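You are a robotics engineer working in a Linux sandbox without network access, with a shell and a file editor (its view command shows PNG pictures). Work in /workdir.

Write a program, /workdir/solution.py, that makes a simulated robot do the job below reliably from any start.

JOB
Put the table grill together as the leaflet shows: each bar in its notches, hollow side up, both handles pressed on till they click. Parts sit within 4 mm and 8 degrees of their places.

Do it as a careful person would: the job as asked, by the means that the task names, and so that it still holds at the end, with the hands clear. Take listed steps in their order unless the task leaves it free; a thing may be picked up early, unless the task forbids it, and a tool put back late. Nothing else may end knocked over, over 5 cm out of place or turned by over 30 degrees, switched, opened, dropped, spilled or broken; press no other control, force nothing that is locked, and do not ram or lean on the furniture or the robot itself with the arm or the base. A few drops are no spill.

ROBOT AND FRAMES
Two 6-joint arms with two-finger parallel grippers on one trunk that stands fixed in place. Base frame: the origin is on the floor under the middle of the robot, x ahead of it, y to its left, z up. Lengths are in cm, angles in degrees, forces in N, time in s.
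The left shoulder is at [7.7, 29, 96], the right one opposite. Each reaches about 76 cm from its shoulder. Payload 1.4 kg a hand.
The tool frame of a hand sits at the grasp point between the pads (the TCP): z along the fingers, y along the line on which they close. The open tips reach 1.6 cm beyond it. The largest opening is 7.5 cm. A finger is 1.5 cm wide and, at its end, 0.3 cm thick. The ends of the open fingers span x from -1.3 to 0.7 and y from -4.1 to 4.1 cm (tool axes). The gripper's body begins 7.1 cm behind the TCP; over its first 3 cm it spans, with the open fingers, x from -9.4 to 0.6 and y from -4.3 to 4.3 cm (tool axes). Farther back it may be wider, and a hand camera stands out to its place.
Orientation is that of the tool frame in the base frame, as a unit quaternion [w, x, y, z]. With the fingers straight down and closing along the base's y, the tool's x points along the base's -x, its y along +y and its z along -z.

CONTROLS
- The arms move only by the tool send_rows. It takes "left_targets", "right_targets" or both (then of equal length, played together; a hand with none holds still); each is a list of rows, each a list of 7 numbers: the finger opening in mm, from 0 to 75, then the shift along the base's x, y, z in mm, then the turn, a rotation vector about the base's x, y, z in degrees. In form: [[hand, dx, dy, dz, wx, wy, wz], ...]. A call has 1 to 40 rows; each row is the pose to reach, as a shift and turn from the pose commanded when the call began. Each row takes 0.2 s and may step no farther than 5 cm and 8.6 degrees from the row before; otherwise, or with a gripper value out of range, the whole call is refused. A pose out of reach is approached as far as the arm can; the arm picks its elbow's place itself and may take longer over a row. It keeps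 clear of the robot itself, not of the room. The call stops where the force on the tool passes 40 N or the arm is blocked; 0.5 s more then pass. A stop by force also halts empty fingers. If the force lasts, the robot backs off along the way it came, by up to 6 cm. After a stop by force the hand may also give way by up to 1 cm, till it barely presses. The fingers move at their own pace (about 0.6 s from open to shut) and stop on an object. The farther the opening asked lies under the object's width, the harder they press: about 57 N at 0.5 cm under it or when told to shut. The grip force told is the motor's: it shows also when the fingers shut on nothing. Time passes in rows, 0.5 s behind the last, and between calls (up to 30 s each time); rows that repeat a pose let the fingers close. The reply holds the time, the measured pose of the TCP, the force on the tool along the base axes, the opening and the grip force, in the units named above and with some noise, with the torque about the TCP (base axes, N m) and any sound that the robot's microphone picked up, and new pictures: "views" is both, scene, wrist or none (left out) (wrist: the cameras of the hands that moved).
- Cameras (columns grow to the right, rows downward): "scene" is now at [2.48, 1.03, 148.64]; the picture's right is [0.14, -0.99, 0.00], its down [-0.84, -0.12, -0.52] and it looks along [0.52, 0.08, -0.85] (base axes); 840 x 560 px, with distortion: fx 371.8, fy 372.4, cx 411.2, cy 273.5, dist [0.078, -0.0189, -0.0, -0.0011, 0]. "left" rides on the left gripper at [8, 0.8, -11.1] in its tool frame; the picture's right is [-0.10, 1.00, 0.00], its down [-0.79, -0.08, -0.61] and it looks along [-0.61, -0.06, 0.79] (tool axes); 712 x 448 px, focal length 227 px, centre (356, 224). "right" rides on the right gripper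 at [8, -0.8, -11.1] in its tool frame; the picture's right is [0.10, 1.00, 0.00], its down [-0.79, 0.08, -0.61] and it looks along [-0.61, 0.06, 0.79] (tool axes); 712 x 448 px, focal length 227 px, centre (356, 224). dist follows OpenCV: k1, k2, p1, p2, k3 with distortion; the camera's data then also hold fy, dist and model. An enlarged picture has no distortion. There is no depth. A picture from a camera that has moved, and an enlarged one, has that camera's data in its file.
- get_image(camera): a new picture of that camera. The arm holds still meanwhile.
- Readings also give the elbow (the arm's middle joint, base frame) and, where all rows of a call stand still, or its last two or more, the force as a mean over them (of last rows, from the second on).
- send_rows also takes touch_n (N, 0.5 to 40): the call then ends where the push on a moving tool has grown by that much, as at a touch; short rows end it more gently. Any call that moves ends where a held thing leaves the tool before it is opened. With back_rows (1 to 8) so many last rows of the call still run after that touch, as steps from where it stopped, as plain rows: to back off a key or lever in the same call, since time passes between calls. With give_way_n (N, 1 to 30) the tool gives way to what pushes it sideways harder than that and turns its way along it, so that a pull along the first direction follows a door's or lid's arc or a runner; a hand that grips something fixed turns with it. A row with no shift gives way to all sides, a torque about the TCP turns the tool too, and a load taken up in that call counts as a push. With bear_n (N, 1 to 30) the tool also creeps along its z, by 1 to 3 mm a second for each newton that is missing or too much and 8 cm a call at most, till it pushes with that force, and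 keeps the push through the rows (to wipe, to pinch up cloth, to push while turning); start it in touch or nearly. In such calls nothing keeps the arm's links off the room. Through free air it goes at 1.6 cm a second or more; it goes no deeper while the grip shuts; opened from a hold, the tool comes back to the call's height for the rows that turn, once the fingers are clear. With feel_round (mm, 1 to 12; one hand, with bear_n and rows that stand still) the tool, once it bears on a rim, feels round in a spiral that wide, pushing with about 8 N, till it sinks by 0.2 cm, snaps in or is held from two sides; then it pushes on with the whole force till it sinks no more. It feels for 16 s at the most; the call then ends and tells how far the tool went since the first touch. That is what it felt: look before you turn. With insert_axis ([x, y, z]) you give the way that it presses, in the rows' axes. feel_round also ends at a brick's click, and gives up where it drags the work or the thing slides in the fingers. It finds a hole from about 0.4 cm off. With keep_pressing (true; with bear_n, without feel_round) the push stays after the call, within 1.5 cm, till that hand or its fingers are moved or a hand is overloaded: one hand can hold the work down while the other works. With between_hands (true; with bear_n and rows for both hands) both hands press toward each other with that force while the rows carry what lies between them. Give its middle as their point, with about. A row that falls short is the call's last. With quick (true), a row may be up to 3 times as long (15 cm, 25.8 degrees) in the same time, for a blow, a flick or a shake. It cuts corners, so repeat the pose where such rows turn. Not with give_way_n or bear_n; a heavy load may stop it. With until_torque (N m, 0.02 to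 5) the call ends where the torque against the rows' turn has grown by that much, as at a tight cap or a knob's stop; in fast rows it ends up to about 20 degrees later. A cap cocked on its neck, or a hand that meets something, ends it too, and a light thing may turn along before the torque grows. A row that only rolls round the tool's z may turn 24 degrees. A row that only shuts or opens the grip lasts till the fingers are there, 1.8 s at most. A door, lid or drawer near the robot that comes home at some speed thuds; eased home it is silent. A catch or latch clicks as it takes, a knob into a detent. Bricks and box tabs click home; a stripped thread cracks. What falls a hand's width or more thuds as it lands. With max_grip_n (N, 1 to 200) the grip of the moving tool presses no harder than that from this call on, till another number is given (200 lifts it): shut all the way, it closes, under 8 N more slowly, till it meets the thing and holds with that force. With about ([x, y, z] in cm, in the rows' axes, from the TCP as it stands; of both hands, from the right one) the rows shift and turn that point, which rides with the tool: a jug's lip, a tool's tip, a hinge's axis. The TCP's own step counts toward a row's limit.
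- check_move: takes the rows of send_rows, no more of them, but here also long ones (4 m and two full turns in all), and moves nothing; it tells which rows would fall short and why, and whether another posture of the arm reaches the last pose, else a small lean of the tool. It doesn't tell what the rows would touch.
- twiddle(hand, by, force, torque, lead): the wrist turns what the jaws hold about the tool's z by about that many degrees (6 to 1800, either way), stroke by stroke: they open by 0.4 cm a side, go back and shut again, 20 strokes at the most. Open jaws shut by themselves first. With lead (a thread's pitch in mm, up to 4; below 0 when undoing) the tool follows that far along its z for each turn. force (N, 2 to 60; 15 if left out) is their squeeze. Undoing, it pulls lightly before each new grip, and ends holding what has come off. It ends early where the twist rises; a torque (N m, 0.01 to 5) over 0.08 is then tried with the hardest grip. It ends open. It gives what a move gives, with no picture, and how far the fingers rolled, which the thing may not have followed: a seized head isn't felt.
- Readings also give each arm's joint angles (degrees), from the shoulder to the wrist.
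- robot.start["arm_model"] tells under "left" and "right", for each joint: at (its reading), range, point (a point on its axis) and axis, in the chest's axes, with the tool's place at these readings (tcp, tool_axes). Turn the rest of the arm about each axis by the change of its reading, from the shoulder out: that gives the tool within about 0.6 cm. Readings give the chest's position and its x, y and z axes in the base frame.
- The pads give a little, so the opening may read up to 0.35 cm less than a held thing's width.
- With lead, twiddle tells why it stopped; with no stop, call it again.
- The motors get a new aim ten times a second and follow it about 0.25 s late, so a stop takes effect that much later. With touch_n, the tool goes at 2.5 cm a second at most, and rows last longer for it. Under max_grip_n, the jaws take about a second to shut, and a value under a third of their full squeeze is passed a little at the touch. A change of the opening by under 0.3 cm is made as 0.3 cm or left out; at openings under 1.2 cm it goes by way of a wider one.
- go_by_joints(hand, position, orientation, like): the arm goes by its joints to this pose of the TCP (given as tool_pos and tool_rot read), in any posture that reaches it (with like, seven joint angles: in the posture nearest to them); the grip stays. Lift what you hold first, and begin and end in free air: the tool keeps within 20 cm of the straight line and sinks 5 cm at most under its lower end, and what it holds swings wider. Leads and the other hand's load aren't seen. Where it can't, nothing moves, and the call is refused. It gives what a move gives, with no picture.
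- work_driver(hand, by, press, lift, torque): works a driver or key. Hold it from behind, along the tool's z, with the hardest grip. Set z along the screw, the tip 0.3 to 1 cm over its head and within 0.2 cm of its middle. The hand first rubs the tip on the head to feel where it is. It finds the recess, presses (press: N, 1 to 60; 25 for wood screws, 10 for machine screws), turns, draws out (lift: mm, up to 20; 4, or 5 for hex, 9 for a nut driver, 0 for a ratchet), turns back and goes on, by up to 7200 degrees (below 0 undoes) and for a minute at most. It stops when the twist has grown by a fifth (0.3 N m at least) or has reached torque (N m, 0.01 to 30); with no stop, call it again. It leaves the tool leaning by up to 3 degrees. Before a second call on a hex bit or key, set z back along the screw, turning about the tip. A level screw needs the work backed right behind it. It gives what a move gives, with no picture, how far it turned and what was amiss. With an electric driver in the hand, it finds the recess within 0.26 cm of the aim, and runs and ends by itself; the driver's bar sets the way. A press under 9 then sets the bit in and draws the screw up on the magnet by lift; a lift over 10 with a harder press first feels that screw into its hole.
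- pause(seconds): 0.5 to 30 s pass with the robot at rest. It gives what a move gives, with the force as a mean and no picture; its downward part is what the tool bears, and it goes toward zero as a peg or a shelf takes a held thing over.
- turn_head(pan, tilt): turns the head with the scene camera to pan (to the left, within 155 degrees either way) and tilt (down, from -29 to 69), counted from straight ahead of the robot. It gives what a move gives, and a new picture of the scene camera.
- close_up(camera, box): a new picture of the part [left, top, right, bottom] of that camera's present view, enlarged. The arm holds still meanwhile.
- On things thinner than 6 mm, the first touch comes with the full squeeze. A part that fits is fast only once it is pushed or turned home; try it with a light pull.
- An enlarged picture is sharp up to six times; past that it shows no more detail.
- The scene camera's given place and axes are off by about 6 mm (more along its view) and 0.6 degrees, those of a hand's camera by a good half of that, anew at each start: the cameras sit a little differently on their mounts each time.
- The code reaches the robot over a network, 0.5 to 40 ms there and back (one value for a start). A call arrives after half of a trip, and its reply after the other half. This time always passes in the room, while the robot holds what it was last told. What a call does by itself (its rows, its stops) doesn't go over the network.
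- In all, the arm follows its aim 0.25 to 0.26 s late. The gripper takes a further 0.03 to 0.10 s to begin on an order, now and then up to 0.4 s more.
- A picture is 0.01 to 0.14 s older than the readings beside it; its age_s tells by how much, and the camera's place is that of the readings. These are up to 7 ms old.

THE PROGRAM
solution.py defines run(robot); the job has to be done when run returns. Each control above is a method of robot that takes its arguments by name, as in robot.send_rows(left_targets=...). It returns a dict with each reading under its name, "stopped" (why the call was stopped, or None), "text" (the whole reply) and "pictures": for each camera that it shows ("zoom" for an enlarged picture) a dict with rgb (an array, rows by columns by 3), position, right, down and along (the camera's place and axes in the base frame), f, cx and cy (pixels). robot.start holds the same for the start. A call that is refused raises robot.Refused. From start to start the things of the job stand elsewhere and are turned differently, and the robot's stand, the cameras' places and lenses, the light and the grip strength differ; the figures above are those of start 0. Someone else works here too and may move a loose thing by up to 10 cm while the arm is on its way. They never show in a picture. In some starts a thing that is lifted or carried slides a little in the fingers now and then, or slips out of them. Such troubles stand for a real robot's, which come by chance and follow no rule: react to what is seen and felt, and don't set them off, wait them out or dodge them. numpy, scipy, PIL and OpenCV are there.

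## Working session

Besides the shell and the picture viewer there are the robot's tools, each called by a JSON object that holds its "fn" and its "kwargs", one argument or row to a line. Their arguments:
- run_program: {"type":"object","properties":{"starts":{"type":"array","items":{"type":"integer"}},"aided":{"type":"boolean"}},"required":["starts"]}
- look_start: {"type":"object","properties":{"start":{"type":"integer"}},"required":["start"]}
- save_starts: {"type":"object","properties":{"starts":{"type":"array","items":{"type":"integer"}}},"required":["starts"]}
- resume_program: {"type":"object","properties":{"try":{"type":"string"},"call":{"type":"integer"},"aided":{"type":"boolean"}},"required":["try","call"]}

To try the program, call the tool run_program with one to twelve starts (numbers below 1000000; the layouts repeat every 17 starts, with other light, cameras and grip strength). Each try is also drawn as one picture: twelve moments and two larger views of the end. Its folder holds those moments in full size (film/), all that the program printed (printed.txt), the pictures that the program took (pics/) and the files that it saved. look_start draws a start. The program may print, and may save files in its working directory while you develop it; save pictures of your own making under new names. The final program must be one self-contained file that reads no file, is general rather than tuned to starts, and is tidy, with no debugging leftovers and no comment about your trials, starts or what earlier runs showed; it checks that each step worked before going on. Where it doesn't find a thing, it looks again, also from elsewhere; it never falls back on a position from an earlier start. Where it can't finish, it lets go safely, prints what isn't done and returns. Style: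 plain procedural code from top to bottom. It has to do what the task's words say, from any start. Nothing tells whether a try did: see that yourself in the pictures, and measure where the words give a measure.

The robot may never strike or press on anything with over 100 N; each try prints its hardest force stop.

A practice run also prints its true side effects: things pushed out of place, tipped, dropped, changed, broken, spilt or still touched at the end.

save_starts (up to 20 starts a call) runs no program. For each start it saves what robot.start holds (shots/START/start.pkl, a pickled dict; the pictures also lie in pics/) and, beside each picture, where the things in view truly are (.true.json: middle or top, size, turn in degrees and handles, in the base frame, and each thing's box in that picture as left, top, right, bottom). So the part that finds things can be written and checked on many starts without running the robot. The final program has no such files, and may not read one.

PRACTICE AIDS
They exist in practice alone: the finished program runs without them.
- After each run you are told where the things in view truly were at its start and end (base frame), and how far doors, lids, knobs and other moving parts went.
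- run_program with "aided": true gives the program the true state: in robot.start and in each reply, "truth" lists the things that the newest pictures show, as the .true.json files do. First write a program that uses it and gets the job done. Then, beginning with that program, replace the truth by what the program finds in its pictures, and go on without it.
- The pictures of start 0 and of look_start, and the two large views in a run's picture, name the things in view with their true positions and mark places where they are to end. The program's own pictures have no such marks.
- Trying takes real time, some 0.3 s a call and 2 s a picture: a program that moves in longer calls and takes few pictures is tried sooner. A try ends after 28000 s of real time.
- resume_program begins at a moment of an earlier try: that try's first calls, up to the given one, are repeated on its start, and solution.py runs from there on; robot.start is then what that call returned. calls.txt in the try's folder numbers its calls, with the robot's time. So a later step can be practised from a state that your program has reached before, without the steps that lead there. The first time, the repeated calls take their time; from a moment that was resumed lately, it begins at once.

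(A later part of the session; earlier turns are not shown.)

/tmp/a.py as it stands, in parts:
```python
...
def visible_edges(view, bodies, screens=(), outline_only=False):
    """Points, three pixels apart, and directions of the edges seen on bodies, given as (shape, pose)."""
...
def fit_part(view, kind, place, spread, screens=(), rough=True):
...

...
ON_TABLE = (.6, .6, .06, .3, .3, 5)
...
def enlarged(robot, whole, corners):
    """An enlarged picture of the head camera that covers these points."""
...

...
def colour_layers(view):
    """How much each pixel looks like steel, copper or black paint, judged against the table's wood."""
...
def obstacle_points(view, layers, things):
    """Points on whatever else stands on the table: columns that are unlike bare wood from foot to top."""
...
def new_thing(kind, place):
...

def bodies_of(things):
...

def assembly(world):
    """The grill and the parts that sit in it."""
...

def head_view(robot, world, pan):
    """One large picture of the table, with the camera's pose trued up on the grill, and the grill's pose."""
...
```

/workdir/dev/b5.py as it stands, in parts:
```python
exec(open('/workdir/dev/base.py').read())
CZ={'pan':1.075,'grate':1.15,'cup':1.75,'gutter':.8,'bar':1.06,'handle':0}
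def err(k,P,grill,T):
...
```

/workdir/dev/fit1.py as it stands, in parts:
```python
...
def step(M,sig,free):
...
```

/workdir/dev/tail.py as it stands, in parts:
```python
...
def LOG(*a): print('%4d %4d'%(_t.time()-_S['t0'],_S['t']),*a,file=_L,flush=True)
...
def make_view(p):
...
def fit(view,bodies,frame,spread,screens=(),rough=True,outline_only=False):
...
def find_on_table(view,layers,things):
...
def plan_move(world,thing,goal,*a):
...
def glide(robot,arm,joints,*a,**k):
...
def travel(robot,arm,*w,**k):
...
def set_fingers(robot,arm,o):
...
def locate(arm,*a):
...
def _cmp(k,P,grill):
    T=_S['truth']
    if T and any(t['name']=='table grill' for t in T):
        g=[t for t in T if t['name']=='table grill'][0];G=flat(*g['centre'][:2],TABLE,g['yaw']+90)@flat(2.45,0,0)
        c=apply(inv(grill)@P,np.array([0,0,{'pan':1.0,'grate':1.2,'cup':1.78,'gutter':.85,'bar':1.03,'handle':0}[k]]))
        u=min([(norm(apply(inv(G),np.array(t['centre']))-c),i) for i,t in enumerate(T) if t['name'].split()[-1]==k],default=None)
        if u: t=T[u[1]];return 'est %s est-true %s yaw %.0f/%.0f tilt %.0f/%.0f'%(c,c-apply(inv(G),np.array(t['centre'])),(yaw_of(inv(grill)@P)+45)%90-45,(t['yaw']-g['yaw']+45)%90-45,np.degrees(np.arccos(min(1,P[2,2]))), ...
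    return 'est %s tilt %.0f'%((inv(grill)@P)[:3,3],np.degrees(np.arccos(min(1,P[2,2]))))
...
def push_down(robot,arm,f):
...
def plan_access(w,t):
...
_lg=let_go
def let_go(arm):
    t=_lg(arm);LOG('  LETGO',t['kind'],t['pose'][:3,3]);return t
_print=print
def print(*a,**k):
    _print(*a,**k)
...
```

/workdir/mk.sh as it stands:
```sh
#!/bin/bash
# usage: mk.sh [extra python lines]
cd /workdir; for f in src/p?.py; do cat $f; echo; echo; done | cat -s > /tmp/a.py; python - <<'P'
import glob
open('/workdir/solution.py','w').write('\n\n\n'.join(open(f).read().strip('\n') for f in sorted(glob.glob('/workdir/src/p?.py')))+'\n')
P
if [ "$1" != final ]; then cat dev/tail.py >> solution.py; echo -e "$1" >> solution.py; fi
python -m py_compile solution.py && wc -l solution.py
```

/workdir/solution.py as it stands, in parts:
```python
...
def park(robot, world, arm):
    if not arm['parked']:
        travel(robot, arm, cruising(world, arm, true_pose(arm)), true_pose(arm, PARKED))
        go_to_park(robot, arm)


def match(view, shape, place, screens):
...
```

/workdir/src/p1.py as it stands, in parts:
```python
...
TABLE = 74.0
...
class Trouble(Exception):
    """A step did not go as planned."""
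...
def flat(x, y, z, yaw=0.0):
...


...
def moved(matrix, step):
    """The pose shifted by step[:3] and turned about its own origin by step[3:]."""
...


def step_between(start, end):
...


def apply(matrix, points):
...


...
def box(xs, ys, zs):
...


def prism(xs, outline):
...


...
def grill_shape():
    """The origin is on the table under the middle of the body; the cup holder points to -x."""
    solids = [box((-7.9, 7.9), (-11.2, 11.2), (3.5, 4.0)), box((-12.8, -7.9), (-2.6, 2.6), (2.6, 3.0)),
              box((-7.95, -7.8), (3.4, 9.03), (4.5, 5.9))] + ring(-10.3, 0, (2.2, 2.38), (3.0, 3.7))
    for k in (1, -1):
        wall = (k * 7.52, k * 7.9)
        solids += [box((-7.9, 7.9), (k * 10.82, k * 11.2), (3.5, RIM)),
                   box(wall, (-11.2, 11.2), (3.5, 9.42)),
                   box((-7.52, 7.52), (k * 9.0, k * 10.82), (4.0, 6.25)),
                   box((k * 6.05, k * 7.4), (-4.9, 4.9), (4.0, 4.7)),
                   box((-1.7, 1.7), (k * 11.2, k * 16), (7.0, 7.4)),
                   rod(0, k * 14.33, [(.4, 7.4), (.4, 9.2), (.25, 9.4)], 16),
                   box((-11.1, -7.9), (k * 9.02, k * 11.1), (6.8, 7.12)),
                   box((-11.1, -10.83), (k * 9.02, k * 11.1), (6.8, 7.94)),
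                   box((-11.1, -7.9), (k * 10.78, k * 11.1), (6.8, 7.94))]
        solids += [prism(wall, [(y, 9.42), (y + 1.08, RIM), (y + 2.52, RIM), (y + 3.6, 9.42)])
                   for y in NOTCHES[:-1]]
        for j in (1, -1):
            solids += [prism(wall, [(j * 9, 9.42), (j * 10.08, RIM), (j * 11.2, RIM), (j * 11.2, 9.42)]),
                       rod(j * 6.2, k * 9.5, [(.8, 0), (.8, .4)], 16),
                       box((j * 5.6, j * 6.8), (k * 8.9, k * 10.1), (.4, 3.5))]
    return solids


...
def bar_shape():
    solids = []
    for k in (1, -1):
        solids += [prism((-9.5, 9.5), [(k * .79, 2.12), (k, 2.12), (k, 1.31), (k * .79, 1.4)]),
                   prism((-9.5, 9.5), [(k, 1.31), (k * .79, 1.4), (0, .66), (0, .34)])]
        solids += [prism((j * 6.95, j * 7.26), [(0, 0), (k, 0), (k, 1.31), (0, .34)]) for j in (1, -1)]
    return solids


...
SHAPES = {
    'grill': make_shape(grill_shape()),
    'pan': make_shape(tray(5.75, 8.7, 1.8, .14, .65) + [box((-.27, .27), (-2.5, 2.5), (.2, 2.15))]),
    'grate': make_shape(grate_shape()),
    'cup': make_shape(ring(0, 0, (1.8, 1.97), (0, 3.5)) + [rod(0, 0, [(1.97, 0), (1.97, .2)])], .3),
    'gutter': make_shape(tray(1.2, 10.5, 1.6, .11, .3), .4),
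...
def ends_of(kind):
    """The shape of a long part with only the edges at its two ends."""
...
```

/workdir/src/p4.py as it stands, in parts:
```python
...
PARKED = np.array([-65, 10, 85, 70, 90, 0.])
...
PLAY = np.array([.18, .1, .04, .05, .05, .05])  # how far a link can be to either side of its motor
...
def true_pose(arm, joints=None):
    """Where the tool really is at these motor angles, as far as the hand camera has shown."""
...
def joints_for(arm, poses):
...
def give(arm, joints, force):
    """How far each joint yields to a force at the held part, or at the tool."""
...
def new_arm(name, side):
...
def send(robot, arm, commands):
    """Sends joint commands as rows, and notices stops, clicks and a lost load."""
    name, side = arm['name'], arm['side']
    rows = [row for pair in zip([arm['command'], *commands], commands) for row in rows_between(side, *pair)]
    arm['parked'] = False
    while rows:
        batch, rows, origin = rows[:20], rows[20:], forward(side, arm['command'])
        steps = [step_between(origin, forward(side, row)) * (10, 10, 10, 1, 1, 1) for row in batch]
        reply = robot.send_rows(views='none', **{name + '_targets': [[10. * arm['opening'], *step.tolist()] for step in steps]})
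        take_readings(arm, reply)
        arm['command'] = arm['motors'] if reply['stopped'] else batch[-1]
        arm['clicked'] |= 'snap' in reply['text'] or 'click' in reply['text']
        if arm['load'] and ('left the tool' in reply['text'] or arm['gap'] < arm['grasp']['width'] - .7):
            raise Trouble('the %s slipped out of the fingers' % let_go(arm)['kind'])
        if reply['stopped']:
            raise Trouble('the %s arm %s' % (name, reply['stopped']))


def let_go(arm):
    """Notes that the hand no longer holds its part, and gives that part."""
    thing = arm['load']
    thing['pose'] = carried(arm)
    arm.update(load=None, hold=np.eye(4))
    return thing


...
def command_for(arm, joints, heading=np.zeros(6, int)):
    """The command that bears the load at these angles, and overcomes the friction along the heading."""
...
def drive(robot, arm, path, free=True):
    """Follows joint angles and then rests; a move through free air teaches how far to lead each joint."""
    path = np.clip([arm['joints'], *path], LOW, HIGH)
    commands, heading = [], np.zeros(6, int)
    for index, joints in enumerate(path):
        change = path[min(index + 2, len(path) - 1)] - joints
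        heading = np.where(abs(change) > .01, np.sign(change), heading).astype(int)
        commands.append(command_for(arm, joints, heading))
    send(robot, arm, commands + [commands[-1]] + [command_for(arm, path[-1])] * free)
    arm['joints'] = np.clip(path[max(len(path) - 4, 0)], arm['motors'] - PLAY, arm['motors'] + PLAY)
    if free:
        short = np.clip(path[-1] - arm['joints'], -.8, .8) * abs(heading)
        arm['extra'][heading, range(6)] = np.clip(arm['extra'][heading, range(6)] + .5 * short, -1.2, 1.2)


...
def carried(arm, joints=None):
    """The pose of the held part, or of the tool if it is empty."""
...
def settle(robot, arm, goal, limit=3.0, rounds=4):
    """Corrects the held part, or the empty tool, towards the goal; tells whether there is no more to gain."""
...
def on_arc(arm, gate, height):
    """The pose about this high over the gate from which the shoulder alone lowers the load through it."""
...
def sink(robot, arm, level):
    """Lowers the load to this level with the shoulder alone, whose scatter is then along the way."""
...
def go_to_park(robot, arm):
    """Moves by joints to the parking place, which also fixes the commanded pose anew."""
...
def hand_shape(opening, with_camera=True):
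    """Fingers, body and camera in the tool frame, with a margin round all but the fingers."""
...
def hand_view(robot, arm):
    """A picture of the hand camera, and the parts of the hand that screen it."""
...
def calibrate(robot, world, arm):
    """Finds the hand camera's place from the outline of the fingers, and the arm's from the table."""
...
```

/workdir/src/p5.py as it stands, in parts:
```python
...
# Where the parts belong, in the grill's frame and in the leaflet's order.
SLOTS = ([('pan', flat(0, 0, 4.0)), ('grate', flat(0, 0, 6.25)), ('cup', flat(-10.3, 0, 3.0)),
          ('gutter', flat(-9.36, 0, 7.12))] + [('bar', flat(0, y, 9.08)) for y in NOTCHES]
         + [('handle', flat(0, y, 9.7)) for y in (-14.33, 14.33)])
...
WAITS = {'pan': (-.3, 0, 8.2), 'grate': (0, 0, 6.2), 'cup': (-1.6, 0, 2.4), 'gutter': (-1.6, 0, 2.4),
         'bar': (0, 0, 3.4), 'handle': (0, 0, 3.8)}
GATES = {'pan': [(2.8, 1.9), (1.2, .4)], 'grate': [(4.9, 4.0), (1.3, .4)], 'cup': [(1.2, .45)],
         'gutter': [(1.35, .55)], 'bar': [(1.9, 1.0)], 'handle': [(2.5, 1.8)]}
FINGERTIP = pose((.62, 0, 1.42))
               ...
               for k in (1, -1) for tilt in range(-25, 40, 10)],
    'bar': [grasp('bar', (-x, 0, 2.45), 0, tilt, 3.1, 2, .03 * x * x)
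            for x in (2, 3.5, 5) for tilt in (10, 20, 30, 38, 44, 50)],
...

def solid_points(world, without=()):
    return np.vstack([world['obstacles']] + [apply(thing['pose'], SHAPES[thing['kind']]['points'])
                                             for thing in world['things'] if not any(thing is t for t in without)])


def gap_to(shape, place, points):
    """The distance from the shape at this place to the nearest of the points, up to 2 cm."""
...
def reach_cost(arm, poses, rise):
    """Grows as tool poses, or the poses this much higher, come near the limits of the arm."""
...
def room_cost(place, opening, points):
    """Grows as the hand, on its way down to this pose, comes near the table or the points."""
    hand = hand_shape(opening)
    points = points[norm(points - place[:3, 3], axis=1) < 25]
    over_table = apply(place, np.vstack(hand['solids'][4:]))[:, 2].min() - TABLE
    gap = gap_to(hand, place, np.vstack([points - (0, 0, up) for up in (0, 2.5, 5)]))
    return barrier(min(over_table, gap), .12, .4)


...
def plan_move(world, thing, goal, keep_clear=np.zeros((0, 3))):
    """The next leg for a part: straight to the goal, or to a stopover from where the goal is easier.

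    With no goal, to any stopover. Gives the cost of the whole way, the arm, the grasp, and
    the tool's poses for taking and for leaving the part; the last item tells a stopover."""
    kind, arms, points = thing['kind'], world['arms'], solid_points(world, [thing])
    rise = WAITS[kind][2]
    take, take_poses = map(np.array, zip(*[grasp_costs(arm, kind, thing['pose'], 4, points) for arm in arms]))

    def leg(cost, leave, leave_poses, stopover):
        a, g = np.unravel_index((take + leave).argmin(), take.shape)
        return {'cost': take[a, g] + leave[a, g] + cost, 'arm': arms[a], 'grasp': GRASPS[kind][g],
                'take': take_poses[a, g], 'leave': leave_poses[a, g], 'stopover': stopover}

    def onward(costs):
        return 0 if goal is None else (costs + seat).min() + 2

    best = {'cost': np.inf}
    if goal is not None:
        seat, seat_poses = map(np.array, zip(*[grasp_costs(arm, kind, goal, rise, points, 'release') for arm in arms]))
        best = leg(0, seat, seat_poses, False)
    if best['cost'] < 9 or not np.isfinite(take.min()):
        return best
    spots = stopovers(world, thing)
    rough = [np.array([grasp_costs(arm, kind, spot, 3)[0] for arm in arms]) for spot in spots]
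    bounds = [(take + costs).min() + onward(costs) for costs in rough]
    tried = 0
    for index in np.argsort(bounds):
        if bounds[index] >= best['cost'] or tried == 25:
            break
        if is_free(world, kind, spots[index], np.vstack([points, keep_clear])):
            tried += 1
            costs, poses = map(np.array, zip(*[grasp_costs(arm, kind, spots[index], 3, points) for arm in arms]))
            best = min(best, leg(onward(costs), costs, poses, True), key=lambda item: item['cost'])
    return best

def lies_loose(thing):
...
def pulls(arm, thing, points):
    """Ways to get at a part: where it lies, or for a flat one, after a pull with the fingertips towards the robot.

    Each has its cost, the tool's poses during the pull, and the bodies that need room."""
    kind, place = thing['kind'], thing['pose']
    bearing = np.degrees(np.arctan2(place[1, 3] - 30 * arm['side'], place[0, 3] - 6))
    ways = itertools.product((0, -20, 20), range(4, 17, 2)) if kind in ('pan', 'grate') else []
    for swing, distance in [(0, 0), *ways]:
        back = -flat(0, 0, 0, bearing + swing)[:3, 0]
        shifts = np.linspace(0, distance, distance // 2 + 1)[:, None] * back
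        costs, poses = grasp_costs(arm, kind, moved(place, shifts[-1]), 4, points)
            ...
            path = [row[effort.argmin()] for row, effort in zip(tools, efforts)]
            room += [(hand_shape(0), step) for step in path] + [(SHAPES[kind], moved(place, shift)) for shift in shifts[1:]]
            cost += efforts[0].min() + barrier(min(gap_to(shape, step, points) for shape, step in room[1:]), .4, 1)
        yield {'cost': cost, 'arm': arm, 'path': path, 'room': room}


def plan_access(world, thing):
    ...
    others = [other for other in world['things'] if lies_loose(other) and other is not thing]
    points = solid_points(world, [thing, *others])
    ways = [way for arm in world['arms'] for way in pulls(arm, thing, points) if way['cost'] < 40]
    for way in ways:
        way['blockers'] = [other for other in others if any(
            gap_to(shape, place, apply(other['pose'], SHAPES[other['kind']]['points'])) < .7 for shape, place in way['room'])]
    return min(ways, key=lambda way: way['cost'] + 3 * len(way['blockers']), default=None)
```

```bash
cd /workdir; cp -r src src_old2; python - <<'E'
import re
def sub(f,a,b,n=1):
    p='/workdir/src/'+f;s=open(p).read();assert s.count(a)>=1,(f,a);assert n==0 or s.count(a)==n,(f,a,s.count(a));open(p,'w').write(s.replace(a,b))
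# shapes
sub('p1.py',"(-11.2, 11.2), (3.5, 4.0))","(-11.2, 11.2), (3.5, 3.9))")
sub('p1.py',"(k * 9.0, k * 10.82), (4.0, 6.25))","(k * 9.0, k * 10.82), (3.9, 6.3))")
sub('p1.py',"(-4.9, 4.9), (4.0, 4.7))","(-4.9, 4.9), (3.9, 4.7))")
sub('p1.py',"""[(k * .79, 2.12), (k, 2.12), (k, 1.31), (k * .79, 1.4)]),
                   prism((-9.5, 9.5), [(k, 1.31), (k * .79, 1.4), (0, .66), (0, .34)])]
        solids += [prism((j * 6.95, j * 7.26), [(0, 0), (k, 0), (k, 1.31), (0, .34)]) for j in (1, -1)]""",
"""[(k * .82, 2.12), (k * 1.025, 2.12), (k * 1.025, 1.31), (k * .82, 1.45)]),
                   prism((-9.5, 9.5), [(k * 1.025, 1.31), (k * .82, 1.45), (0, .7), (0, .34)])]
        solids += [prism((j * 6.95, j * 7.26), [(0, 0), (k * 1.025, 0), (k * 1.025, 1.31), (0, .34)]) for j in (1, -1)]""")
# arm
sub('p4.py',"""    send(robot, arm, commands + [commands[-1]] + [command_for(arm, path[-1])] * free)
""","""    resting_command = command_for(arm, path[-1]) + 2.5 * PLAY * heading
    send(robot, arm, commands + [commands[-1]] + [resting_command] * free)
""")
sub('p4.py',"""    thing = arm['load']
    thing['pose'] = carried(arm)
""","""    thing = arm['load']
""")
sub('p4.py',"""        reply = robot.send_rows(views='none', **{name + '_targets': [[10. * arm['opening'], *step.tolist()] for step in steps]})
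""","""        targets = [[10. * arm['opening'], *step.tolist()] for step in steps]
        reply = robot.send_rows(views='none', **{name + '_targets': targets})
""")
# planner
sub('p5.py',"""flat(0, 0, 4.0)), ('grate', flat(0, 0, 6.25))""","""flat(0, 0, 3.9)), ('grate', flat(0, 0, 6.33))""")
sub('p5.py',"flat(-9.36, 0, 7.12)","flat(-9.36, 0, 7.16)")
sub('p5.py',"""GATES = {'pan': [(2.8, 1.9), (1.2, .4)], 'grate': [(4.9, 4.0), (1.3, .4)], 'cup': [(1.2, .45)],
         'gutter': [(1.35, .55)], 'bar': [(1.9, 1.0)], 'handle': [(2.5, 1.8)]}""",
"""GATES = {'pan': [(3.0, 2.2), (1.3, .7), (.45, 0)], 'grate': [(4.8, 3.9), (1.2, .2)], 'cup': [(1.2, .5)],
         'gutter': [(1.35, .65), (.4, 0)], 'bar': [(2.0, 1.25)], 'handle': [(2.5, 1.8)]}""")
sub('p5.py',"0, tilt, 3.1, 2, .03","0, tilt, 3.4, 2, .03")
sub('p5.py',"for up in (0, 2.5, 5)]","for up in (0, 2.5, 5, 8)]")
sub('p5.py',"""    return best




""","""    return best


""")
sub('p5.py',"""        way['blockers'] = [other for other in others if any(
            gap_to(shape, place, apply(other['pose'], SHAPES[other['kind']]['points'])) < .7 for shape, place in way['room'])]
""","""        way['blockers'] = [other for other in others
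                           if any(gap_to(shape, place, points_of(other)) < .7 for shape, place in way['room'])]
""")
sub('p5.py',"""def solid_points(world, without=()):
    return np.vstack([world['obstacles']] + [apply(thing['pose'], SHAPES[thing['kind']]['points'])
                                             for thing in world['things'] if not any(thing is t for t in without)])
""","""def points_of(thing):
    return apply(thing['pose'], SHAPES[thing['kind']]['points'])


def all_but(things, *left_out):
    return [thing for thing in things if not any(thing is other for other in left_out)]


def solid_points(world, *left_out):
    return np.vstack([world['obstacles'], *map(points_of, all_but(world['things'], *left_out))])
""")
sub('p5.py',"solid_points(world, [thing])","solid_points(world, thing)")
sub('p5.py',"solid_points(world, [thing, *others])","solid_points(world, thing, *others)")
sub('p5.py',"""            room += [(hand_shape(0), step) for step in path] + [(SHAPES[kind], moved(place, shift)) for shift in shifts[1:]]
""","""            room += [(hand_shape(0), step) for step in path]
            room += [(SHAPES[kind], moved(place, shift)) for shift in shifts[1:]]
""")
s=open('/workdir/src/p5.py').read().rstrip('\n')
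s+='''


def way_out(world, arm):
    """Tool poses that slide a part which was just gripped on the table out from under whatever overhangs it."""
    shape, place, points = SHAPES[arm['load']['kind']], carried(arm), solid_points(world, arm['load'])
    shadow = points[points[:, 2] > TABLE + 2.5] * (1, 1, 0) + (0, 0, place[2, 3] + .1)
    if place[2, 3] > TABLE + 2.5 or gap_to(shape, place, shadow) > .4:
        return []
    for distance, lift, bearing in itertools.product(range(1, 12), (2.6, .9), range(0, 360, 30)):
        shifts = np.linspace(0, distance, distance + 1)[:, None] * flat(0, 0, 0, bearing)[:3, 0]
        path = np.array([moved(true_pose(arm), shift + (0, 0, lift)) for shift in shifts])
        if (gap_to(shape, moved(place, shifts[-1]), shadow) > 1 and np.isfinite(reach_cost(arm, path[-1], 4))
                and all(gap_to(shape, step @ arm['hold'], points) > .2 for step in path)
                and gap_to(hand_shape(arm['grasp']['opening']), path[-1], points) > .2):
            return [path[0], path[-1]]
    return []
'''
open('/workdir/src/p5.py','w').write(s)
E
cat > src/p6.py <<'E'
# ---------------------------------------------------------------- taking and placing

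IN_HAND = (.4, .08, .4, 1, 5, 1)  # how a part can slide between flat pads, along and about the tool's axes
NUDGES = .18 * np.array([(0, 0, 0), (-1, 1, 0), (1, -1, 0), (1, 1, 0), (-1, -1, 0)])


def raised(place, height):
    return moved(place, (0, 0, height))


def drawn_back(place, distance):
    """The tool pose, shifted level towards the side of its camera."""
    return moved(place, np.r_[distance * place[:2, 0] / norm(place[:2, 0]), 0])


def cruising(world, arm, place):
    """The tool pose, raised until the hand and its load pass over everything."""
    points = np.vstack(hand_shape(7.5)['solids'])
    if arm['load']:
        points = np.vstack([points, apply(arm['hold'], SHAPES[arm['load']['kind']]['points'])])
    top = solid_points(world, arm['load'])[:, 2].max()
    return raised(place, max(top + 3 - apply(place, points)[:, 2].min(), 0))


def approach(robot, world, arm, goal):
    """Up, across and down to the goal."""
    travel(robot, arm, cruising(world, arm, true_pose(arm)), cruising(world, arm, goal), goal)


def park(robot, world, arm):
    if not arm['parked']:
        travel(robot, arm, cruising(world, arm, true_pose(arm)), true_pose(arm, PARKED))
        go_to_park(robot, arm)


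def match(view, shape, place, screens):
    """The share of a shape's edges that the picture shows right at this place."""
    return fit(view, [(shape, place)], place, np.zeros(6), screens, rough=False)[1]


def is_there(view, kind, place, screens):
    """Whether the picture shows the part at this place; a long one has to end where it should."""
    if kind in ('bar', 'gutter') and len(visible_edges(view, [(ends_of(kind), place)], screens)) >= 20:
        if match(view, ends_of(kind), place, screens) < .35:
            return False
    return match(view, SHAPES[kind], place, screens) > .5


def refit(view, kind, place, screens):
    """A part's pose near this place, and its score: as high and level as before, unless another fits much better."""
    level = fit_part(view, kind, place, (.5, .4, .04, .3, .3, 3), screens)
    anyhow = fit_part(view, kind, place, (.6, .6, .5, 4, 4, 4), screens)
    return level if level[1] > anyhow[1] - .08 else anyhow


def is_seated(place, goal, limit):
    return norm(place[:3, 3] - goal[:3, 3]) < limit and place[2, 2] > np.cos(np.radians(3.5))


def look_at_part(robot, world, arm, thing):
    """Finds a resting part again with the hand camera."""
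    view, screens = hand_view(robot, arm)
    screens = locate(arm, view, screens, world['things']) + bodies_of(all_but(world['things'], thing))
    place = fit_part(view, thing['kind'], thing['pose'], ON_TABLE, screens)[0]
    if not is_there(view, thing['kind'], place, screens):
        raise Trouble('the %s is no longer where it was' % thing['kind'])
    thing['pose'] = place


def look_at_load(robot, arm, landmarks, margin=.05):
    """Finds the hand among the landmarks, and whether the part has slid in it."""
    shape, hold = SHAPES[arm['load']['kind']], arm['hold']
    view, screens = hand_view(robot, arm)
    *hand, _ = locate(arm, view, screens + [(shape, carried(arm))], landmarks)
    to_tool = arm['mount'] @ inv(view['pose'])
    view['pose'] = arm['mount']
    screens = [(other, to_tool @ place) for other, place in hand + bodies_of(landmarks)]
    seen, whole = (len(visible_edges(view, [(shape, hold)], these)) for these in (screens, screens[:1]))
    if seen > .7 * whole:
        slide, score = fit(view, [(shape, hold)], np.eye(4), IN_HAND, screens)
        if score > max(.5, match(view, shape, hold, screens) + margin):
            arm['hold'] = slide @ hold


def come_near(robot, world, arm, thing, goal, opening):
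    """Brings the empty hand over the goal, a little back so that its camera sees the part well."""
    if 'mount' not in arm:
        calibrate(robot, world, arm)
    arm['opening'] = opening
    approach(robot, world, arm, drawn_back(raised(goal, 5), 2))
    look_at_part(robot, world, arm, thing)


def line_up(robot, arm, gate, height, limit=1.8):
    """Corrects the load, or the empty tool, until it stands ready to sink through the gate."""
    for _ in range(7):
        if settle(robot, arm, on_arc(arm, gate, height), limit, 1):
            break


def pick(robot, world, thing, leg):
    arm, option = leg['arm'], leg['grasp']
    thing['pose'] = leg['take'] @ inv(option['pose'])
    come_near(robot, world, arm, thing, leg['take'], option['opening'])
    settle(robot, arm, raised(thing['pose'] @ option['pose'], 2.4), 6, 2)
    look_at_part(robot, world, arm, thing)
    goal = thing['pose'] @ option['pose']
    line_up(robot, arm, raised(goal, .7), 1.5, 3.5)
    sink(robot, arm, goal[2, 3] + .1)
    settle(robot, arm, goal, 6, 2)
    set_fingers(robot, arm, 0)
    if abs(arm['gap'] - option['width']) > .5:
        set_fingers(robot, arm, option['opening'])
        raise Trouble('the fingers missed the %s' % thing['kind'])
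    offset = step_between(np.eye(4), inv(true_pose(arm)) @ goal) * (1, 0, 1, 0, 1, 0)
    arm.update(load=thing, grasp=option, hold=moved(np.eye(4), offset) @ inv(option['pose']),
               origin=thing['pose'], clicked=False)
    detour = way_out(world, arm)
    if detour:
        travel(robot, arm, *detour)
    settle(robot, arm, raised(carried(arm), 2.5), 10, 2)
    look_at_load(robot, arm, all_but(world['things'], thing), 0)


def pull_nearer(robot, world, thing, way):
    """Sets the shut fingertips on a flat part and draws it towards the robot."""
    arm, path = way['arm'], way['path']
    come_near(robot, world, arm, thing, path[0], 0)
    settle(robot, arm, raised(path[0], 1 if thing['kind'] == 'grate' else 2.4), 5, 3)
    glide(robot, arm, joints_for(arm, path[0])[0], free=False)
    pull = (path[-1] - path[0])[:3, 3] * (1, 1, 0)
    joints = joints_for(arm, path)[0]
    joints = [joints[0]] * 3 + [row for pair in zip(joints, joints[1:]) for row in np.linspace(*pair, 4)[1:]]
    forces = [4 * np.clip((index - 2) / 3, 0, 1) * pull / norm(pull) - (0, 0, min(index + 2, 4))
              for index in range(len(joints))]
    send(robot, arm, [command_for(arm, row) + give(arm, row, force) for row, force in zip(joints, forces)])
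    send(robot, arm, [command_for(arm, arm['joints'])] * 2)
    settle(robot, arm, raised(true_pose(arm), 3), rounds=1)


def release(robot, arm, rise):
    let_go(arm)
    set_fingers(robot, arm, arm['grasp']['release'])
    settle(robot, arm, raised(true_pose(arm), rise), rounds=1)


def lay_down(robot, world, arm, goal):
    """Lays the held part on the table or on the grill's rim."""
    approach(robot, world, arm, raised(goal, 2.5) @ inv(arm['hold']))
    arm['load']['pose'] = goal
    settle(robot, arm, raised(goal, .7), 6, 3)
    sink(robot, arm, goal[2, 3] - .3)
    push_down(robot, arm, 1)
    release(robot, arm, 2.5)


def lower(robot, arm, goal, nudge, landmarks):
    """Lets the load down through its gates, nudged aside at the upper ones; tells whether it got to the bottom."""
    kind = arm['load']['kind']
    levels = [max(narrow - .7, height) for (_, narrow), (height, _) in zip(GATES[kind], GATES[kind][1:])] + [-.15]
    for index, ((height, narrow), level) in enumerate(zip(GATES[kind], levels)):
        gate = moved(raised(goal, narrow), nudge * (narrow > 0))
        line_up(robot, arm, gate, height - narrow)
        if index == 0:
            look_at_load(robot, arm, landmarks)
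            line_up(robot, arm, gate, height - narrow)
        sink(robot, arm, goal[2, 3] + level)
        if carried(arm)[2, 3] > goal[2, 3] + narrow + .8:
            return False
    push_down(robot, arm, 1.5)
    return carried(arm)[2, 3] - goal[2, 3] < {'handle': 1.2, 'grate': .8}.get(kind, .5)


def press_home(robot, arm):
    """Pushes the held part down, harder each time, until it clicks."""
    for force in (23, 28, 33):
        try:
            push_down(robot, arm, force)
        except Trouble as trouble:
            print(trouble)
        if arm['clicked'] or not arm['load']:
            return


def sits_well(robot, arm, thing, goal, landmarks):
    """Whether the hand camera shows the part level and in the middle of its slot; notes where it is."""
    kind = thing['kind']
    if kind == 'bar':
        settle(robot, arm, drawn_back(true_pose(arm), 3), rounds=1)
    view, screens = hand_view(robot, arm)
    screens = locate(arm, view, screens + [(SHAPES[kind], goal)], landmarks)[:-1] + bodies_of(landmarks)
    thing['pose'], score = refit(view, kind, goal, screens)
    return score > .45 and is_seated(thing['pose'], goal, .38)


def put_in(robot, world, arm, goal):
    """Seats the held part at the goal and lets go; tells whether it then sits as it should."""
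    thing, landmarks = arm['load'], assembly(world)
    kind = thing['kind']
    approach(robot, world, arm, moved(goal, landmarks[0]['pose'][:3, :3] @ WAITS[kind]) @ inv(arm['hold']))
    thing['pose'] = goal
    look_at_load(robot, arm, landmarks)
    if kind in ('cup', 'gutter', 'pan'):
        settle(robot, arm, raised(goal, WAITS[kind][2]), 8, 2)
    if not any(lower(robot, arm, goal, nudge, landmarks) for nudge in NUDGES):
        raise Trouble('the %s does not go down into its place' % kind)
    if kind == 'handle':
        press_home(robot, arm)
    if arm['load']:
        release(robot, arm, WAITS[kind][2] + 1)
    return arm['clicked'] if kind == 'handle' else sits_well(robot, arm, thing, goal, landmarks)


# ---------------------------------------------------------------- the job

def clear_hands(robot, world):
    """Lays back what a hand still holds, and takes both arms out of the way."""
    for arm in world['arms']:
        if arm['load']:
            lay_down(robot, world, arm, arm['origin'])
        park(robot, world, arm)


def survey(robot, world, pan):
    """Finds everything anew, and checks that the parts on top of the grill still sit in their slots."""
    view, grill = head_view(robot, world, pan)
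    layers = colour_layers(view)
    shift = grill @ inv(world['things'][0]['pose'])
    things = [thing for thing in world['things'] if thing['kind'] == 'grill' or thing['pose'][2, 3] > TABLE + 2.5]
    for thing in things:
        thing['pose'] = shift @ thing['pose']
    for thing in things[1:]:
        if lies_loose(thing) or thing['kind'] not in ('pan', 'grate'):
            place, score = refit(view, thing['kind'], thing['pose'], bodies_of(all_but(things, thing)))
            if score < .5:
                things = all_but(things, thing)
            elif lies_loose(thing) or not is_seated(place, grill @ SLOTS[thing['slot']][1], .55):
                thing.update(pose=place, slot=None)
    find_on_table(view, layers, things)
    world.update(things=things, table=layers['table'], obstacles=obstacle_points(view, layers, things))


def face_handle(robot, world, thing):
    """Tells the dome of a lying handle from its bore, in a strongly enlarged picture."""
    view = make_view(enlarged(robot, world['head'], thing['pose'][:3, 3] + box((-6, 6), (-8, 8), (0,))))
    fits = [fit_part(view, 'handle', moved(thing['pose'], (0, 0, 0, 0, 0, turn)), (1.2, 1.2, .5, .5, .5, 5))
            for turn in (0, 180)]
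    if fits[1][1] > fits[0][1]:
        thing['pose'] = moved(thing['pose'], (0, 0, 0, 0, 0, 180))


def move(robot, world, thing, leg, slot):
    """Takes a part to a stopover or into the slot."""
    arm, goal = leg['arm'], leg['leave'] @ inv(leg['grasp']['pose'])
    pick(robot, world, thing, leg)
    if leg['stopover']:
        lay_down(robot, world, arm, goal)
    elif put_in(robot, world, arm, goal):
        thing['slot'] = slot
    else:
        raise Trouble('the %s does not sit as it should' % thing['kind'])


def advance(robot, world, slot):
    """Makes the next move that brings a part nearer to this slot."""
    kind, goal = SLOTS[slot][0], world['things'][0]['pose'] @ SLOTS[slot][1]
    loose = sorted((thing for thing in world['things'] if thing['kind'] == kind and lies_loose(thing)),
                   key=lambda thing: (thing['pose'][2, 3] < TABLE + 2.5, thing['pose'][1, 3]))
    if not loose:
        raise Trouble('no %s is to be seen' % kind)
    legs = []
    for thing in loose:
        if kind == 'handle' and thing['pose'][2, 3] < TABLE + 2:
            face_handle(robot, world, thing)
        legs.append((plan_move(world, thing, goal), thing))
        if legs[-1][0]['cost'] < 12:
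            break
    leg, thing = min(legs, key=lambda item: item[0]['cost'])
    way = plan_access(world, thing) if leg['cost'] >= 12 else None
    if way and way['blockers']:
        room = np.vstack([apply(place, shape['points']) for shape, place in way['room']])
        legs = [(plan_move(world, other, None, room), other) for other in way['blockers']]
        leg, thing = min(legs + [(leg, thing)], key=lambda item: item[0]['cost'])
    if way and way['path'] and thing['kind'] == kind:
        pull_nearer(robot, world, thing, way)
    elif np.isfinite(leg['cost']):
        move(robot, world, thing, leg, slot)
    else:
        raise Trouble('there is no way to take the %s' % kind)


def open_slots(world):
    filled = [thing['slot'] for thing in world['things']]
    return [slot for slot in range(len(SLOTS)) if slot not in filled]


def run(robot):
    world = {'arms': [new_arm('left', 1), new_arm('right', -1)], 'things': [new_thing('grill', flat(58, 0, TABLE))],
             'obstacles': np.zeros((0, 3))}
    tries, failures = np.zeros(len(SLOTS)), 0
    while failures < 9:
        try:
            clear_hands(robot, world)
            survey(robot, world, (0, 10, -10)[failures % 3])
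            if not open_slots(world) or tries.max() >= 10 or failures >= 7:
                break
            tries[open_slots(world)[0]] += 1
            advance(robot, world, open_slots(world)[0])
            failures = 0
        except (Trouble, robot.Refused) as trouble:
            print(trouble)
            failures += 1
    for slot in open_slots(world):
        print('not done: the %s of step %d is not in its place' % (SLOTS[slot][0], slot + 1))
E
python - <<'E'
def sub(f,a,b,n=1):
    p='/workdir/'+f;s=open(p).read();assert s.count(a)==n,(f,a,s.count(a));open(p,'w').write(s.replace(a,b))
sub('src/p6.py',"""    if not arm['parked']:
        travel(robot, arm, cruising(world, arm, true_pose(arm)), true_pose(arm, PARKED))
        go_to_park(robot, arm)
""","""    if not arm['parked']:
        if 'command' in arm:
            travel(robot, arm, cruising(world, arm, true_pose(arm)), true_pose(arm, PARKED))
        go_to_park(robot, arm)
""")
sub('dev/tail.py',"t=_lg(arm);LOG('  LETGO',t['kind'],t['pose'][:3,3]);return t","c=carried(arm);t=_lg(arm);LOG('  LETGO',t['kind'],c[:3,3]);return t")
sub('dev/tail.py',"{'pan':1.0,'grate':1.2,'cup':1.78,'gutter':.85,'bar':1.03,'handle':0}","{'pan':1.075,'grate':1.15,'cup':1.75,'gutter':.8,'bar':1.06,'handle':0}")
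sub('dev/tail.py',"""_print=print
""","""_wo=way_out
def way_out(w,a):
    r=_wo(w,a)
    if r: LOG('  WAYOUT',step_between(true_pose(a),r[-1])[:3])
    return r
_lw=lower
def lower(robot,arm,goal,nudge,lm):
    r=_lw(robot,arm,goal,nudge,lm);LOG('  LOWER',r,arm['load']['kind'],nudge[:2],step_between(goal,carried(arm)));return r
_print=print
""")
E
grep -n "resting_things\|STEPS" src/*.py; ./mk.sh; grep -n "def cruising" -A8 src_old2/p6.py | head -12
```

```text
1469 solution.py
14:def cruising(world, arm, place):
15-    """The tool pose, raised until the hand and its load pass over everything."""
16-    points = np.vstack(hand_shape(7.5)['solids'])
17-    if arm['load']:
18-        points = np.vstack([points, apply(arm['hold'], SHAPES[arm['load']['kind']]['points'])])
19-    top = max(apply(place, shape['points'])[:, 2].max() for shape, place in bodies_of(resting_things(world)))
20-    return raised(place, max(top + 3 - apply(place, points)[:, 2].min(), 0))
21-
22-
```

{"fn": "run_program", "kwargs": {
  "starts": [0,4,5,7],
  "aided": true
}}

```text
start 0: the program ran to its end; ended at 742 s after 414 calls; force stops 0; side effects: none; picture: runs/016_start0/film.png
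truly, at the start (base frame, cm): table grill middle [55.8, 4.5, 79.2], turned -89.0 degrees; ash pan middle [64.8, 32.4, 75.1], turned -94.0 degrees; coal grate middle [67.1, -30.3, 75.1], turned 149.0 degrees; grease cup middle [39.5, -35.7, 75.8], turned -177.0 degrees; grease gutter middle [33.0, 4.3, 74.8], turned -88.0 degrees; grill bar middle [41.5, 24.5, 75.0], turned -90.0 degrees; grill bar middle [41.2, 30.0, 75.0], turned -95.0 degrees; grill bar middle [42.1, 41.7, 75.0], turned -127.0 degrees; grill bar middle [41.1, -15.0, 75.0], turned -89.0 degrees; grill bar middle [41.3, -22.3, 75.0], turned -78.0 degrees; grill bar middle [41.1, -2.6, 75.0], turned -9.0 degrees; wooden handle middle [32.5, 18.7, 75.5], turned -87.0 degrees; wooden handle middle [39.5, 12.1, 75.5], turned 17.0 degrees; long mixer tube middle [40.0, -42.0, 77.7], turned -90.0 degrees
truly, at the end (base frame, cm): table grill middle [55.8, 4.5, 79.2], turned -89.0 degrees; ash pan middle [58.3, 4.5, 79.0], turned -89.0 degrees; coal grate middle [58.2, 4.5, 81.5], turned -89.0 degrees; grease cup middle [47.9, 4.4, 78.8], turned -102.0 degrees; grease gutter middle [48.9, 4.4, 82.0], turned -89.0 degrees; grill bar middle [58.0, 6.3, 84.1], turned -89.0 degrees; grill bar middle [58.1, 9.9, 84.1], turned -89.0 degrees; grill bar middle [57.9, 13.5, 84.1], turned -89.0 degrees; grill bar middle [58.1, -0.9, 84.1], turned -89.0 degrees; grill bar middle [58.1, -4.5, 84.1], turned -89.0 degrees; grill bar middle [58.1, 2.7, 84.1], turned -89.0 degrees; wooden handle middle [58.0, 18.8, 83.7], turned 132.0 degrees; wooden handle middle [58.4, -9.8, 83.7], turned -88.0 degrees; brass jet middle [38.0, -58.0, 75.1], turned -90.0 degrees; brass jet middle [38.0, -64.0, 75.1], turned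 -90.0 degrees; short mixer tube middle [38.0, -50.0, 76.5], turned -90.0 degrees

start 4: the program ran to its end; ended at 805 s after 440 calls; force stops 0; side effects: none; picture: runs/016_start4/film.png
truly, at the start (base frame, cm): table grill middle [60.1, 15.0, 79.2], turned -87.0 degrees; ash pan middle [66.2, 51.2, 75.1], turned -102.0 degrees; coal grate middle [74.1, -18.7, 75.1], turned -157.0 degrees; grease cup middle [44.8, 3.4, 75.8], turned 11.0 degrees; grease gutter middle [37.7, 11.2, 74.8], turned -82.0 degrees; grill bar middle [49.9, 35.2, 75.0], turned -93.0 degrees; grill bar middle [44.5, 42.5, 75.0], turned -84.0 degrees; grill bar middle [43.7, 49.0, 75.0], turned 84.0 degrees; grill bar middle [45.4, -5.1, 75.0], turned -95.0 degrees; grill bar middle [46.2, -10.5, 75.0], turned -97.0 degrees; grill bar middle [46.8, -22.1, 75.0], turned 125.0 degrees; wooden handle middle [41.2, 26.6, 75.5], turned 120.0 degrees; wooden handle middle [36.2, 34.5, 75.5], turned 80.0 degrees; short mixer tube middle [43.0, -40.0, 76.5], turned -90.0 degrees; long mixer tube middle [45.0, -32.0, 77.7], turned -90.0 degrees; brass jet middle [43.0, -48.0, 75.1], turned -90.0 degrees
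truly, at the end (base frame, cm): table grill middle [60.1, 15.0, 79.2], turned -87.0 degrees; ash pan middle [62.6, 15.2, 79.0], turned -87.0 degrees; coal grate middle [62.6, 15.1, 81.5], turned -87.0 degrees; grease cup middle [52.4, 14.5, 78.8], turned 41.0 degrees; grease gutter middle [53.3, 14.8, 82.0], turned -87.0 degrees; grill bar middle [62.3, 16.9, 84.1], turned -87.0 degrees; grill bar middle [62.1, 20.5, 84.1], turned -87.0 degrees; grill bar middle [61.8, 24.1, 84.1], turned 93.0 degrees; grill bar middle [62.5, 13.3, 84.1], turned -87.0 degrees; grill bar middle [62.7, 9.7, 84.1], turned -87.0 degrees; grill bar middle [62.9, 6.2, 84.1], turned 93.0 degrees; wooden handle middle [63.4, 0.9, 83.7], turned -153.0 degrees; wooden handle middle [61.8, 29.4, 83.7], turned 136.0 degrees; brass jet middle [43.0, -60.0, 75.1], turned -90.0 degrees; brass jet middle [43.0, -54.0, 75.1], turned -90.0 degrees; brass jet middle [43.0, -48.0, 75.1], turned -90.0 degrees
the left arm stopped in row 20 (left hand): the arm was blocked; the commanded pose is now the measured one
the left arm stopped in row 15 (left hand): the arm was blocked; the commanded pose is now the measured one
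the handle does not sit as it should

start 5: the program ran to its end; ended at 258 s after 140 calls; force stops 0; side effects: none; picture: runs/016_start5/film.png
truly, at the start (base frame, cm): table grill middle [61.5, -0.8, 79.2], turned -89.0 degrees; ash pan middle [65.7, 32.8, 75.1], turned 84.0 degrees; coal grate middle [77.8, -32.0, 75.1], turned -116.0 degrees; grease cup middle [45.7, -30.1, 75.8], turned -177.0 degrees; grease gutter middle [36.5, -1.2, 74.8], turned -89.0 degrees; grill bar middle [45.7, 20.6, 75.0], turned -92.0 degrees; grill bar middle [47.5, 25.8, 75.0], turned -94.0 degrees; grill bar middle [44.5, 32.9, 75.0], turned 101.0 degrees; grill bar middle [46.8, -20.2, 75.0], turned -90.0 degrees; grill bar middle [47.7, -24.1, 75.0], turned -88.0 degrees; grill bar middle [56.7, -39.6, 75.0], turned -159.0 degrees; wooden handle middle [44.6, 4.2, 75.5], turned -19.0 degrees; wooden handle middle [45.5, -5.5, 75.5], turned -116.0 degrees; long mixer tube middle [45.0, -47.0, 77.7], turned -90.0 degrees; short mixer tube middle [43.0, -55.0, 76.5], turned -90.0 degrees; long mixer tube middle [52.0, -52.0, 77.7], turned -90.0 degrees
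truly, at the end (base frame, cm): table grill middle [61.5, -0.8, 79.2], turned -89.0 degrees; ash pan middle [64.0, -0.7, 79.0], turned 90.0 degrees; coal grate middle [77.8, -32.0, 75.1], turned -116.0 degrees; grease cup middle [45.7, -30.1, 75.8], turned -177.0 degrees; grease gutter middle [36.5, -1.2, 74.8], turned -89.0 degrees; grill bar middle [45.7, 20.6, 75.0], turned -92.0 degrees; grill bar middle [47.5, 25.8, 75.0], turned -94.0 degrees; grill bar middle [44.5, 32.9, 75.0], turned 101.0 degrees; grill bar middle [46.8, -20.2, 75.0], turned -90.0 degrees; grill bar middle [47.7, -24.1, 75.0], turned -88.0 degrees; grill bar middle [56.3, -38.8, 75.0], turned 5.0 degrees; wooden handle middle [44.6, 4.2, 75.5], turned -19.0 degrees; wooden handle middle [45.5, -5.5, 75.5], turned -116.0 degrees; short mixer tube middle [43.0, -55.0, 76.5], turned -90.0 degrees; brass jet middle [43.0, -63.0, 75.1], turned -90.0 degrees; long mixer tube middle [45.0, -47.0, 77.7], turned -90.0 degrees
the bar slipped out of the fingers
the bar is no longer where it was
the bar is no longer where it was
the bar is no longer where it was
the bar is no longer where it was
the bar is no longer where it was
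the bar is no longer where it was
not done: the grate of step 2 is not in its place
not done: the cup of step 3 is not in its place
not done: the gutter of step 4 is not in its place
not done: the bar of step 5 is not in its place
not done: the bar of step 6 is not in its place
not done: the bar of step 7 is not in its place
not done: the bar of step 8 is not in its place
not done: the bar of step 9 is not in its place
not done: the bar of step 10 is not in its place
not done: the handle of step 11 is not in its place
not done: the handle of step 12 is not in its place

start 7: the program ran to its end; ended at 928 s after 528 calls; force stops 0; side effects: none; picture: runs/016_start7/film.png
truly, at the start (base frame, cm): table grill middle [55.0, -5.0, 79.2], turned -90.0 degrees; ash pan middle [60.7, 23.8, 75.1], turned -90.0 degrees; coal grate middle [70.7, -40.5, 75.1], turned 163.0 degrees; grease cup middle [32.1, -21.3, 75.8], turned -99.0 degrees; grease gutter middle [34.0, -4.4, 74.8], turned -78.0 degrees; grill bar middle [39.5, 15.7, 75.0], turned -90.0 degrees; grill bar middle [39.6, 21.8, 75.0], turned -84.0 degrees; grill bar middle [37.2, 33.4, 75.0], turned -134.0 degrees; grill bar middle [47.3, -25.0, 75.0], turned -90.0 degrees; grill bar middle [47.2, -43.7, 75.0], turned 91.0 degrees; grill bar middle [42.6, -34.7, 75.0], turned -100.0 degrees; wooden handle middle [35.1, 9.6, 75.5], turned -4.0 degrees; wooden handle middle [41.4, -3.3, 75.5], turned 176.0 degrees; long mixer tube middle [40.0, -52.0, 77.7], turned -90.0 degrees
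truly, at the end (base frame, cm): table grill middle [55.0, -5.0, 79.2], turned -90.0 degrees; ash pan middle [57.5, -5.1, 79.0], turned -90.0 degrees; coal grate middle [57.5, -5.1, 81.5], turned 90.0 degrees; grease cup middle [47.2, -5.1, 78.8], turned -170.0 degrees; grease gutter middle [48.1, -5.2, 82.0], turned -90.0 degrees; grill bar middle [57.3, -3.2, 84.1], turned -90.0 degrees; grill bar middle [57.4, 0.4, 84.1], turned -90.0 degrees; grill bar middle [57.3, 4.0, 84.1], turned -90.0 degrees; grill bar middle [57.3, -6.8, 84.1], turned -90.0 degrees; grill bar middle [57.3, -14.0, 84.1], turned 90.0 degrees; grill bar middle [57.3, -10.4, 84.1], turned -90.0 degrees; wooden handle middle [57.5, 9.3, 83.7], turned 90.0 degrees; wooden handle middle [57.5, -19.3, 83.7], turned -96.0 degrees; short mixer tube middle [38.0, -60.0, 76.5], turned -90.0 degrees; long mixer tube middle [40.0, -52.0, 77.7], turned -90.0 degrees; brass jet middle [38.0, -68.0, 75.1], turned -90.0 degrees
the cup does not go down into its place
the cup does not sit as it should
```

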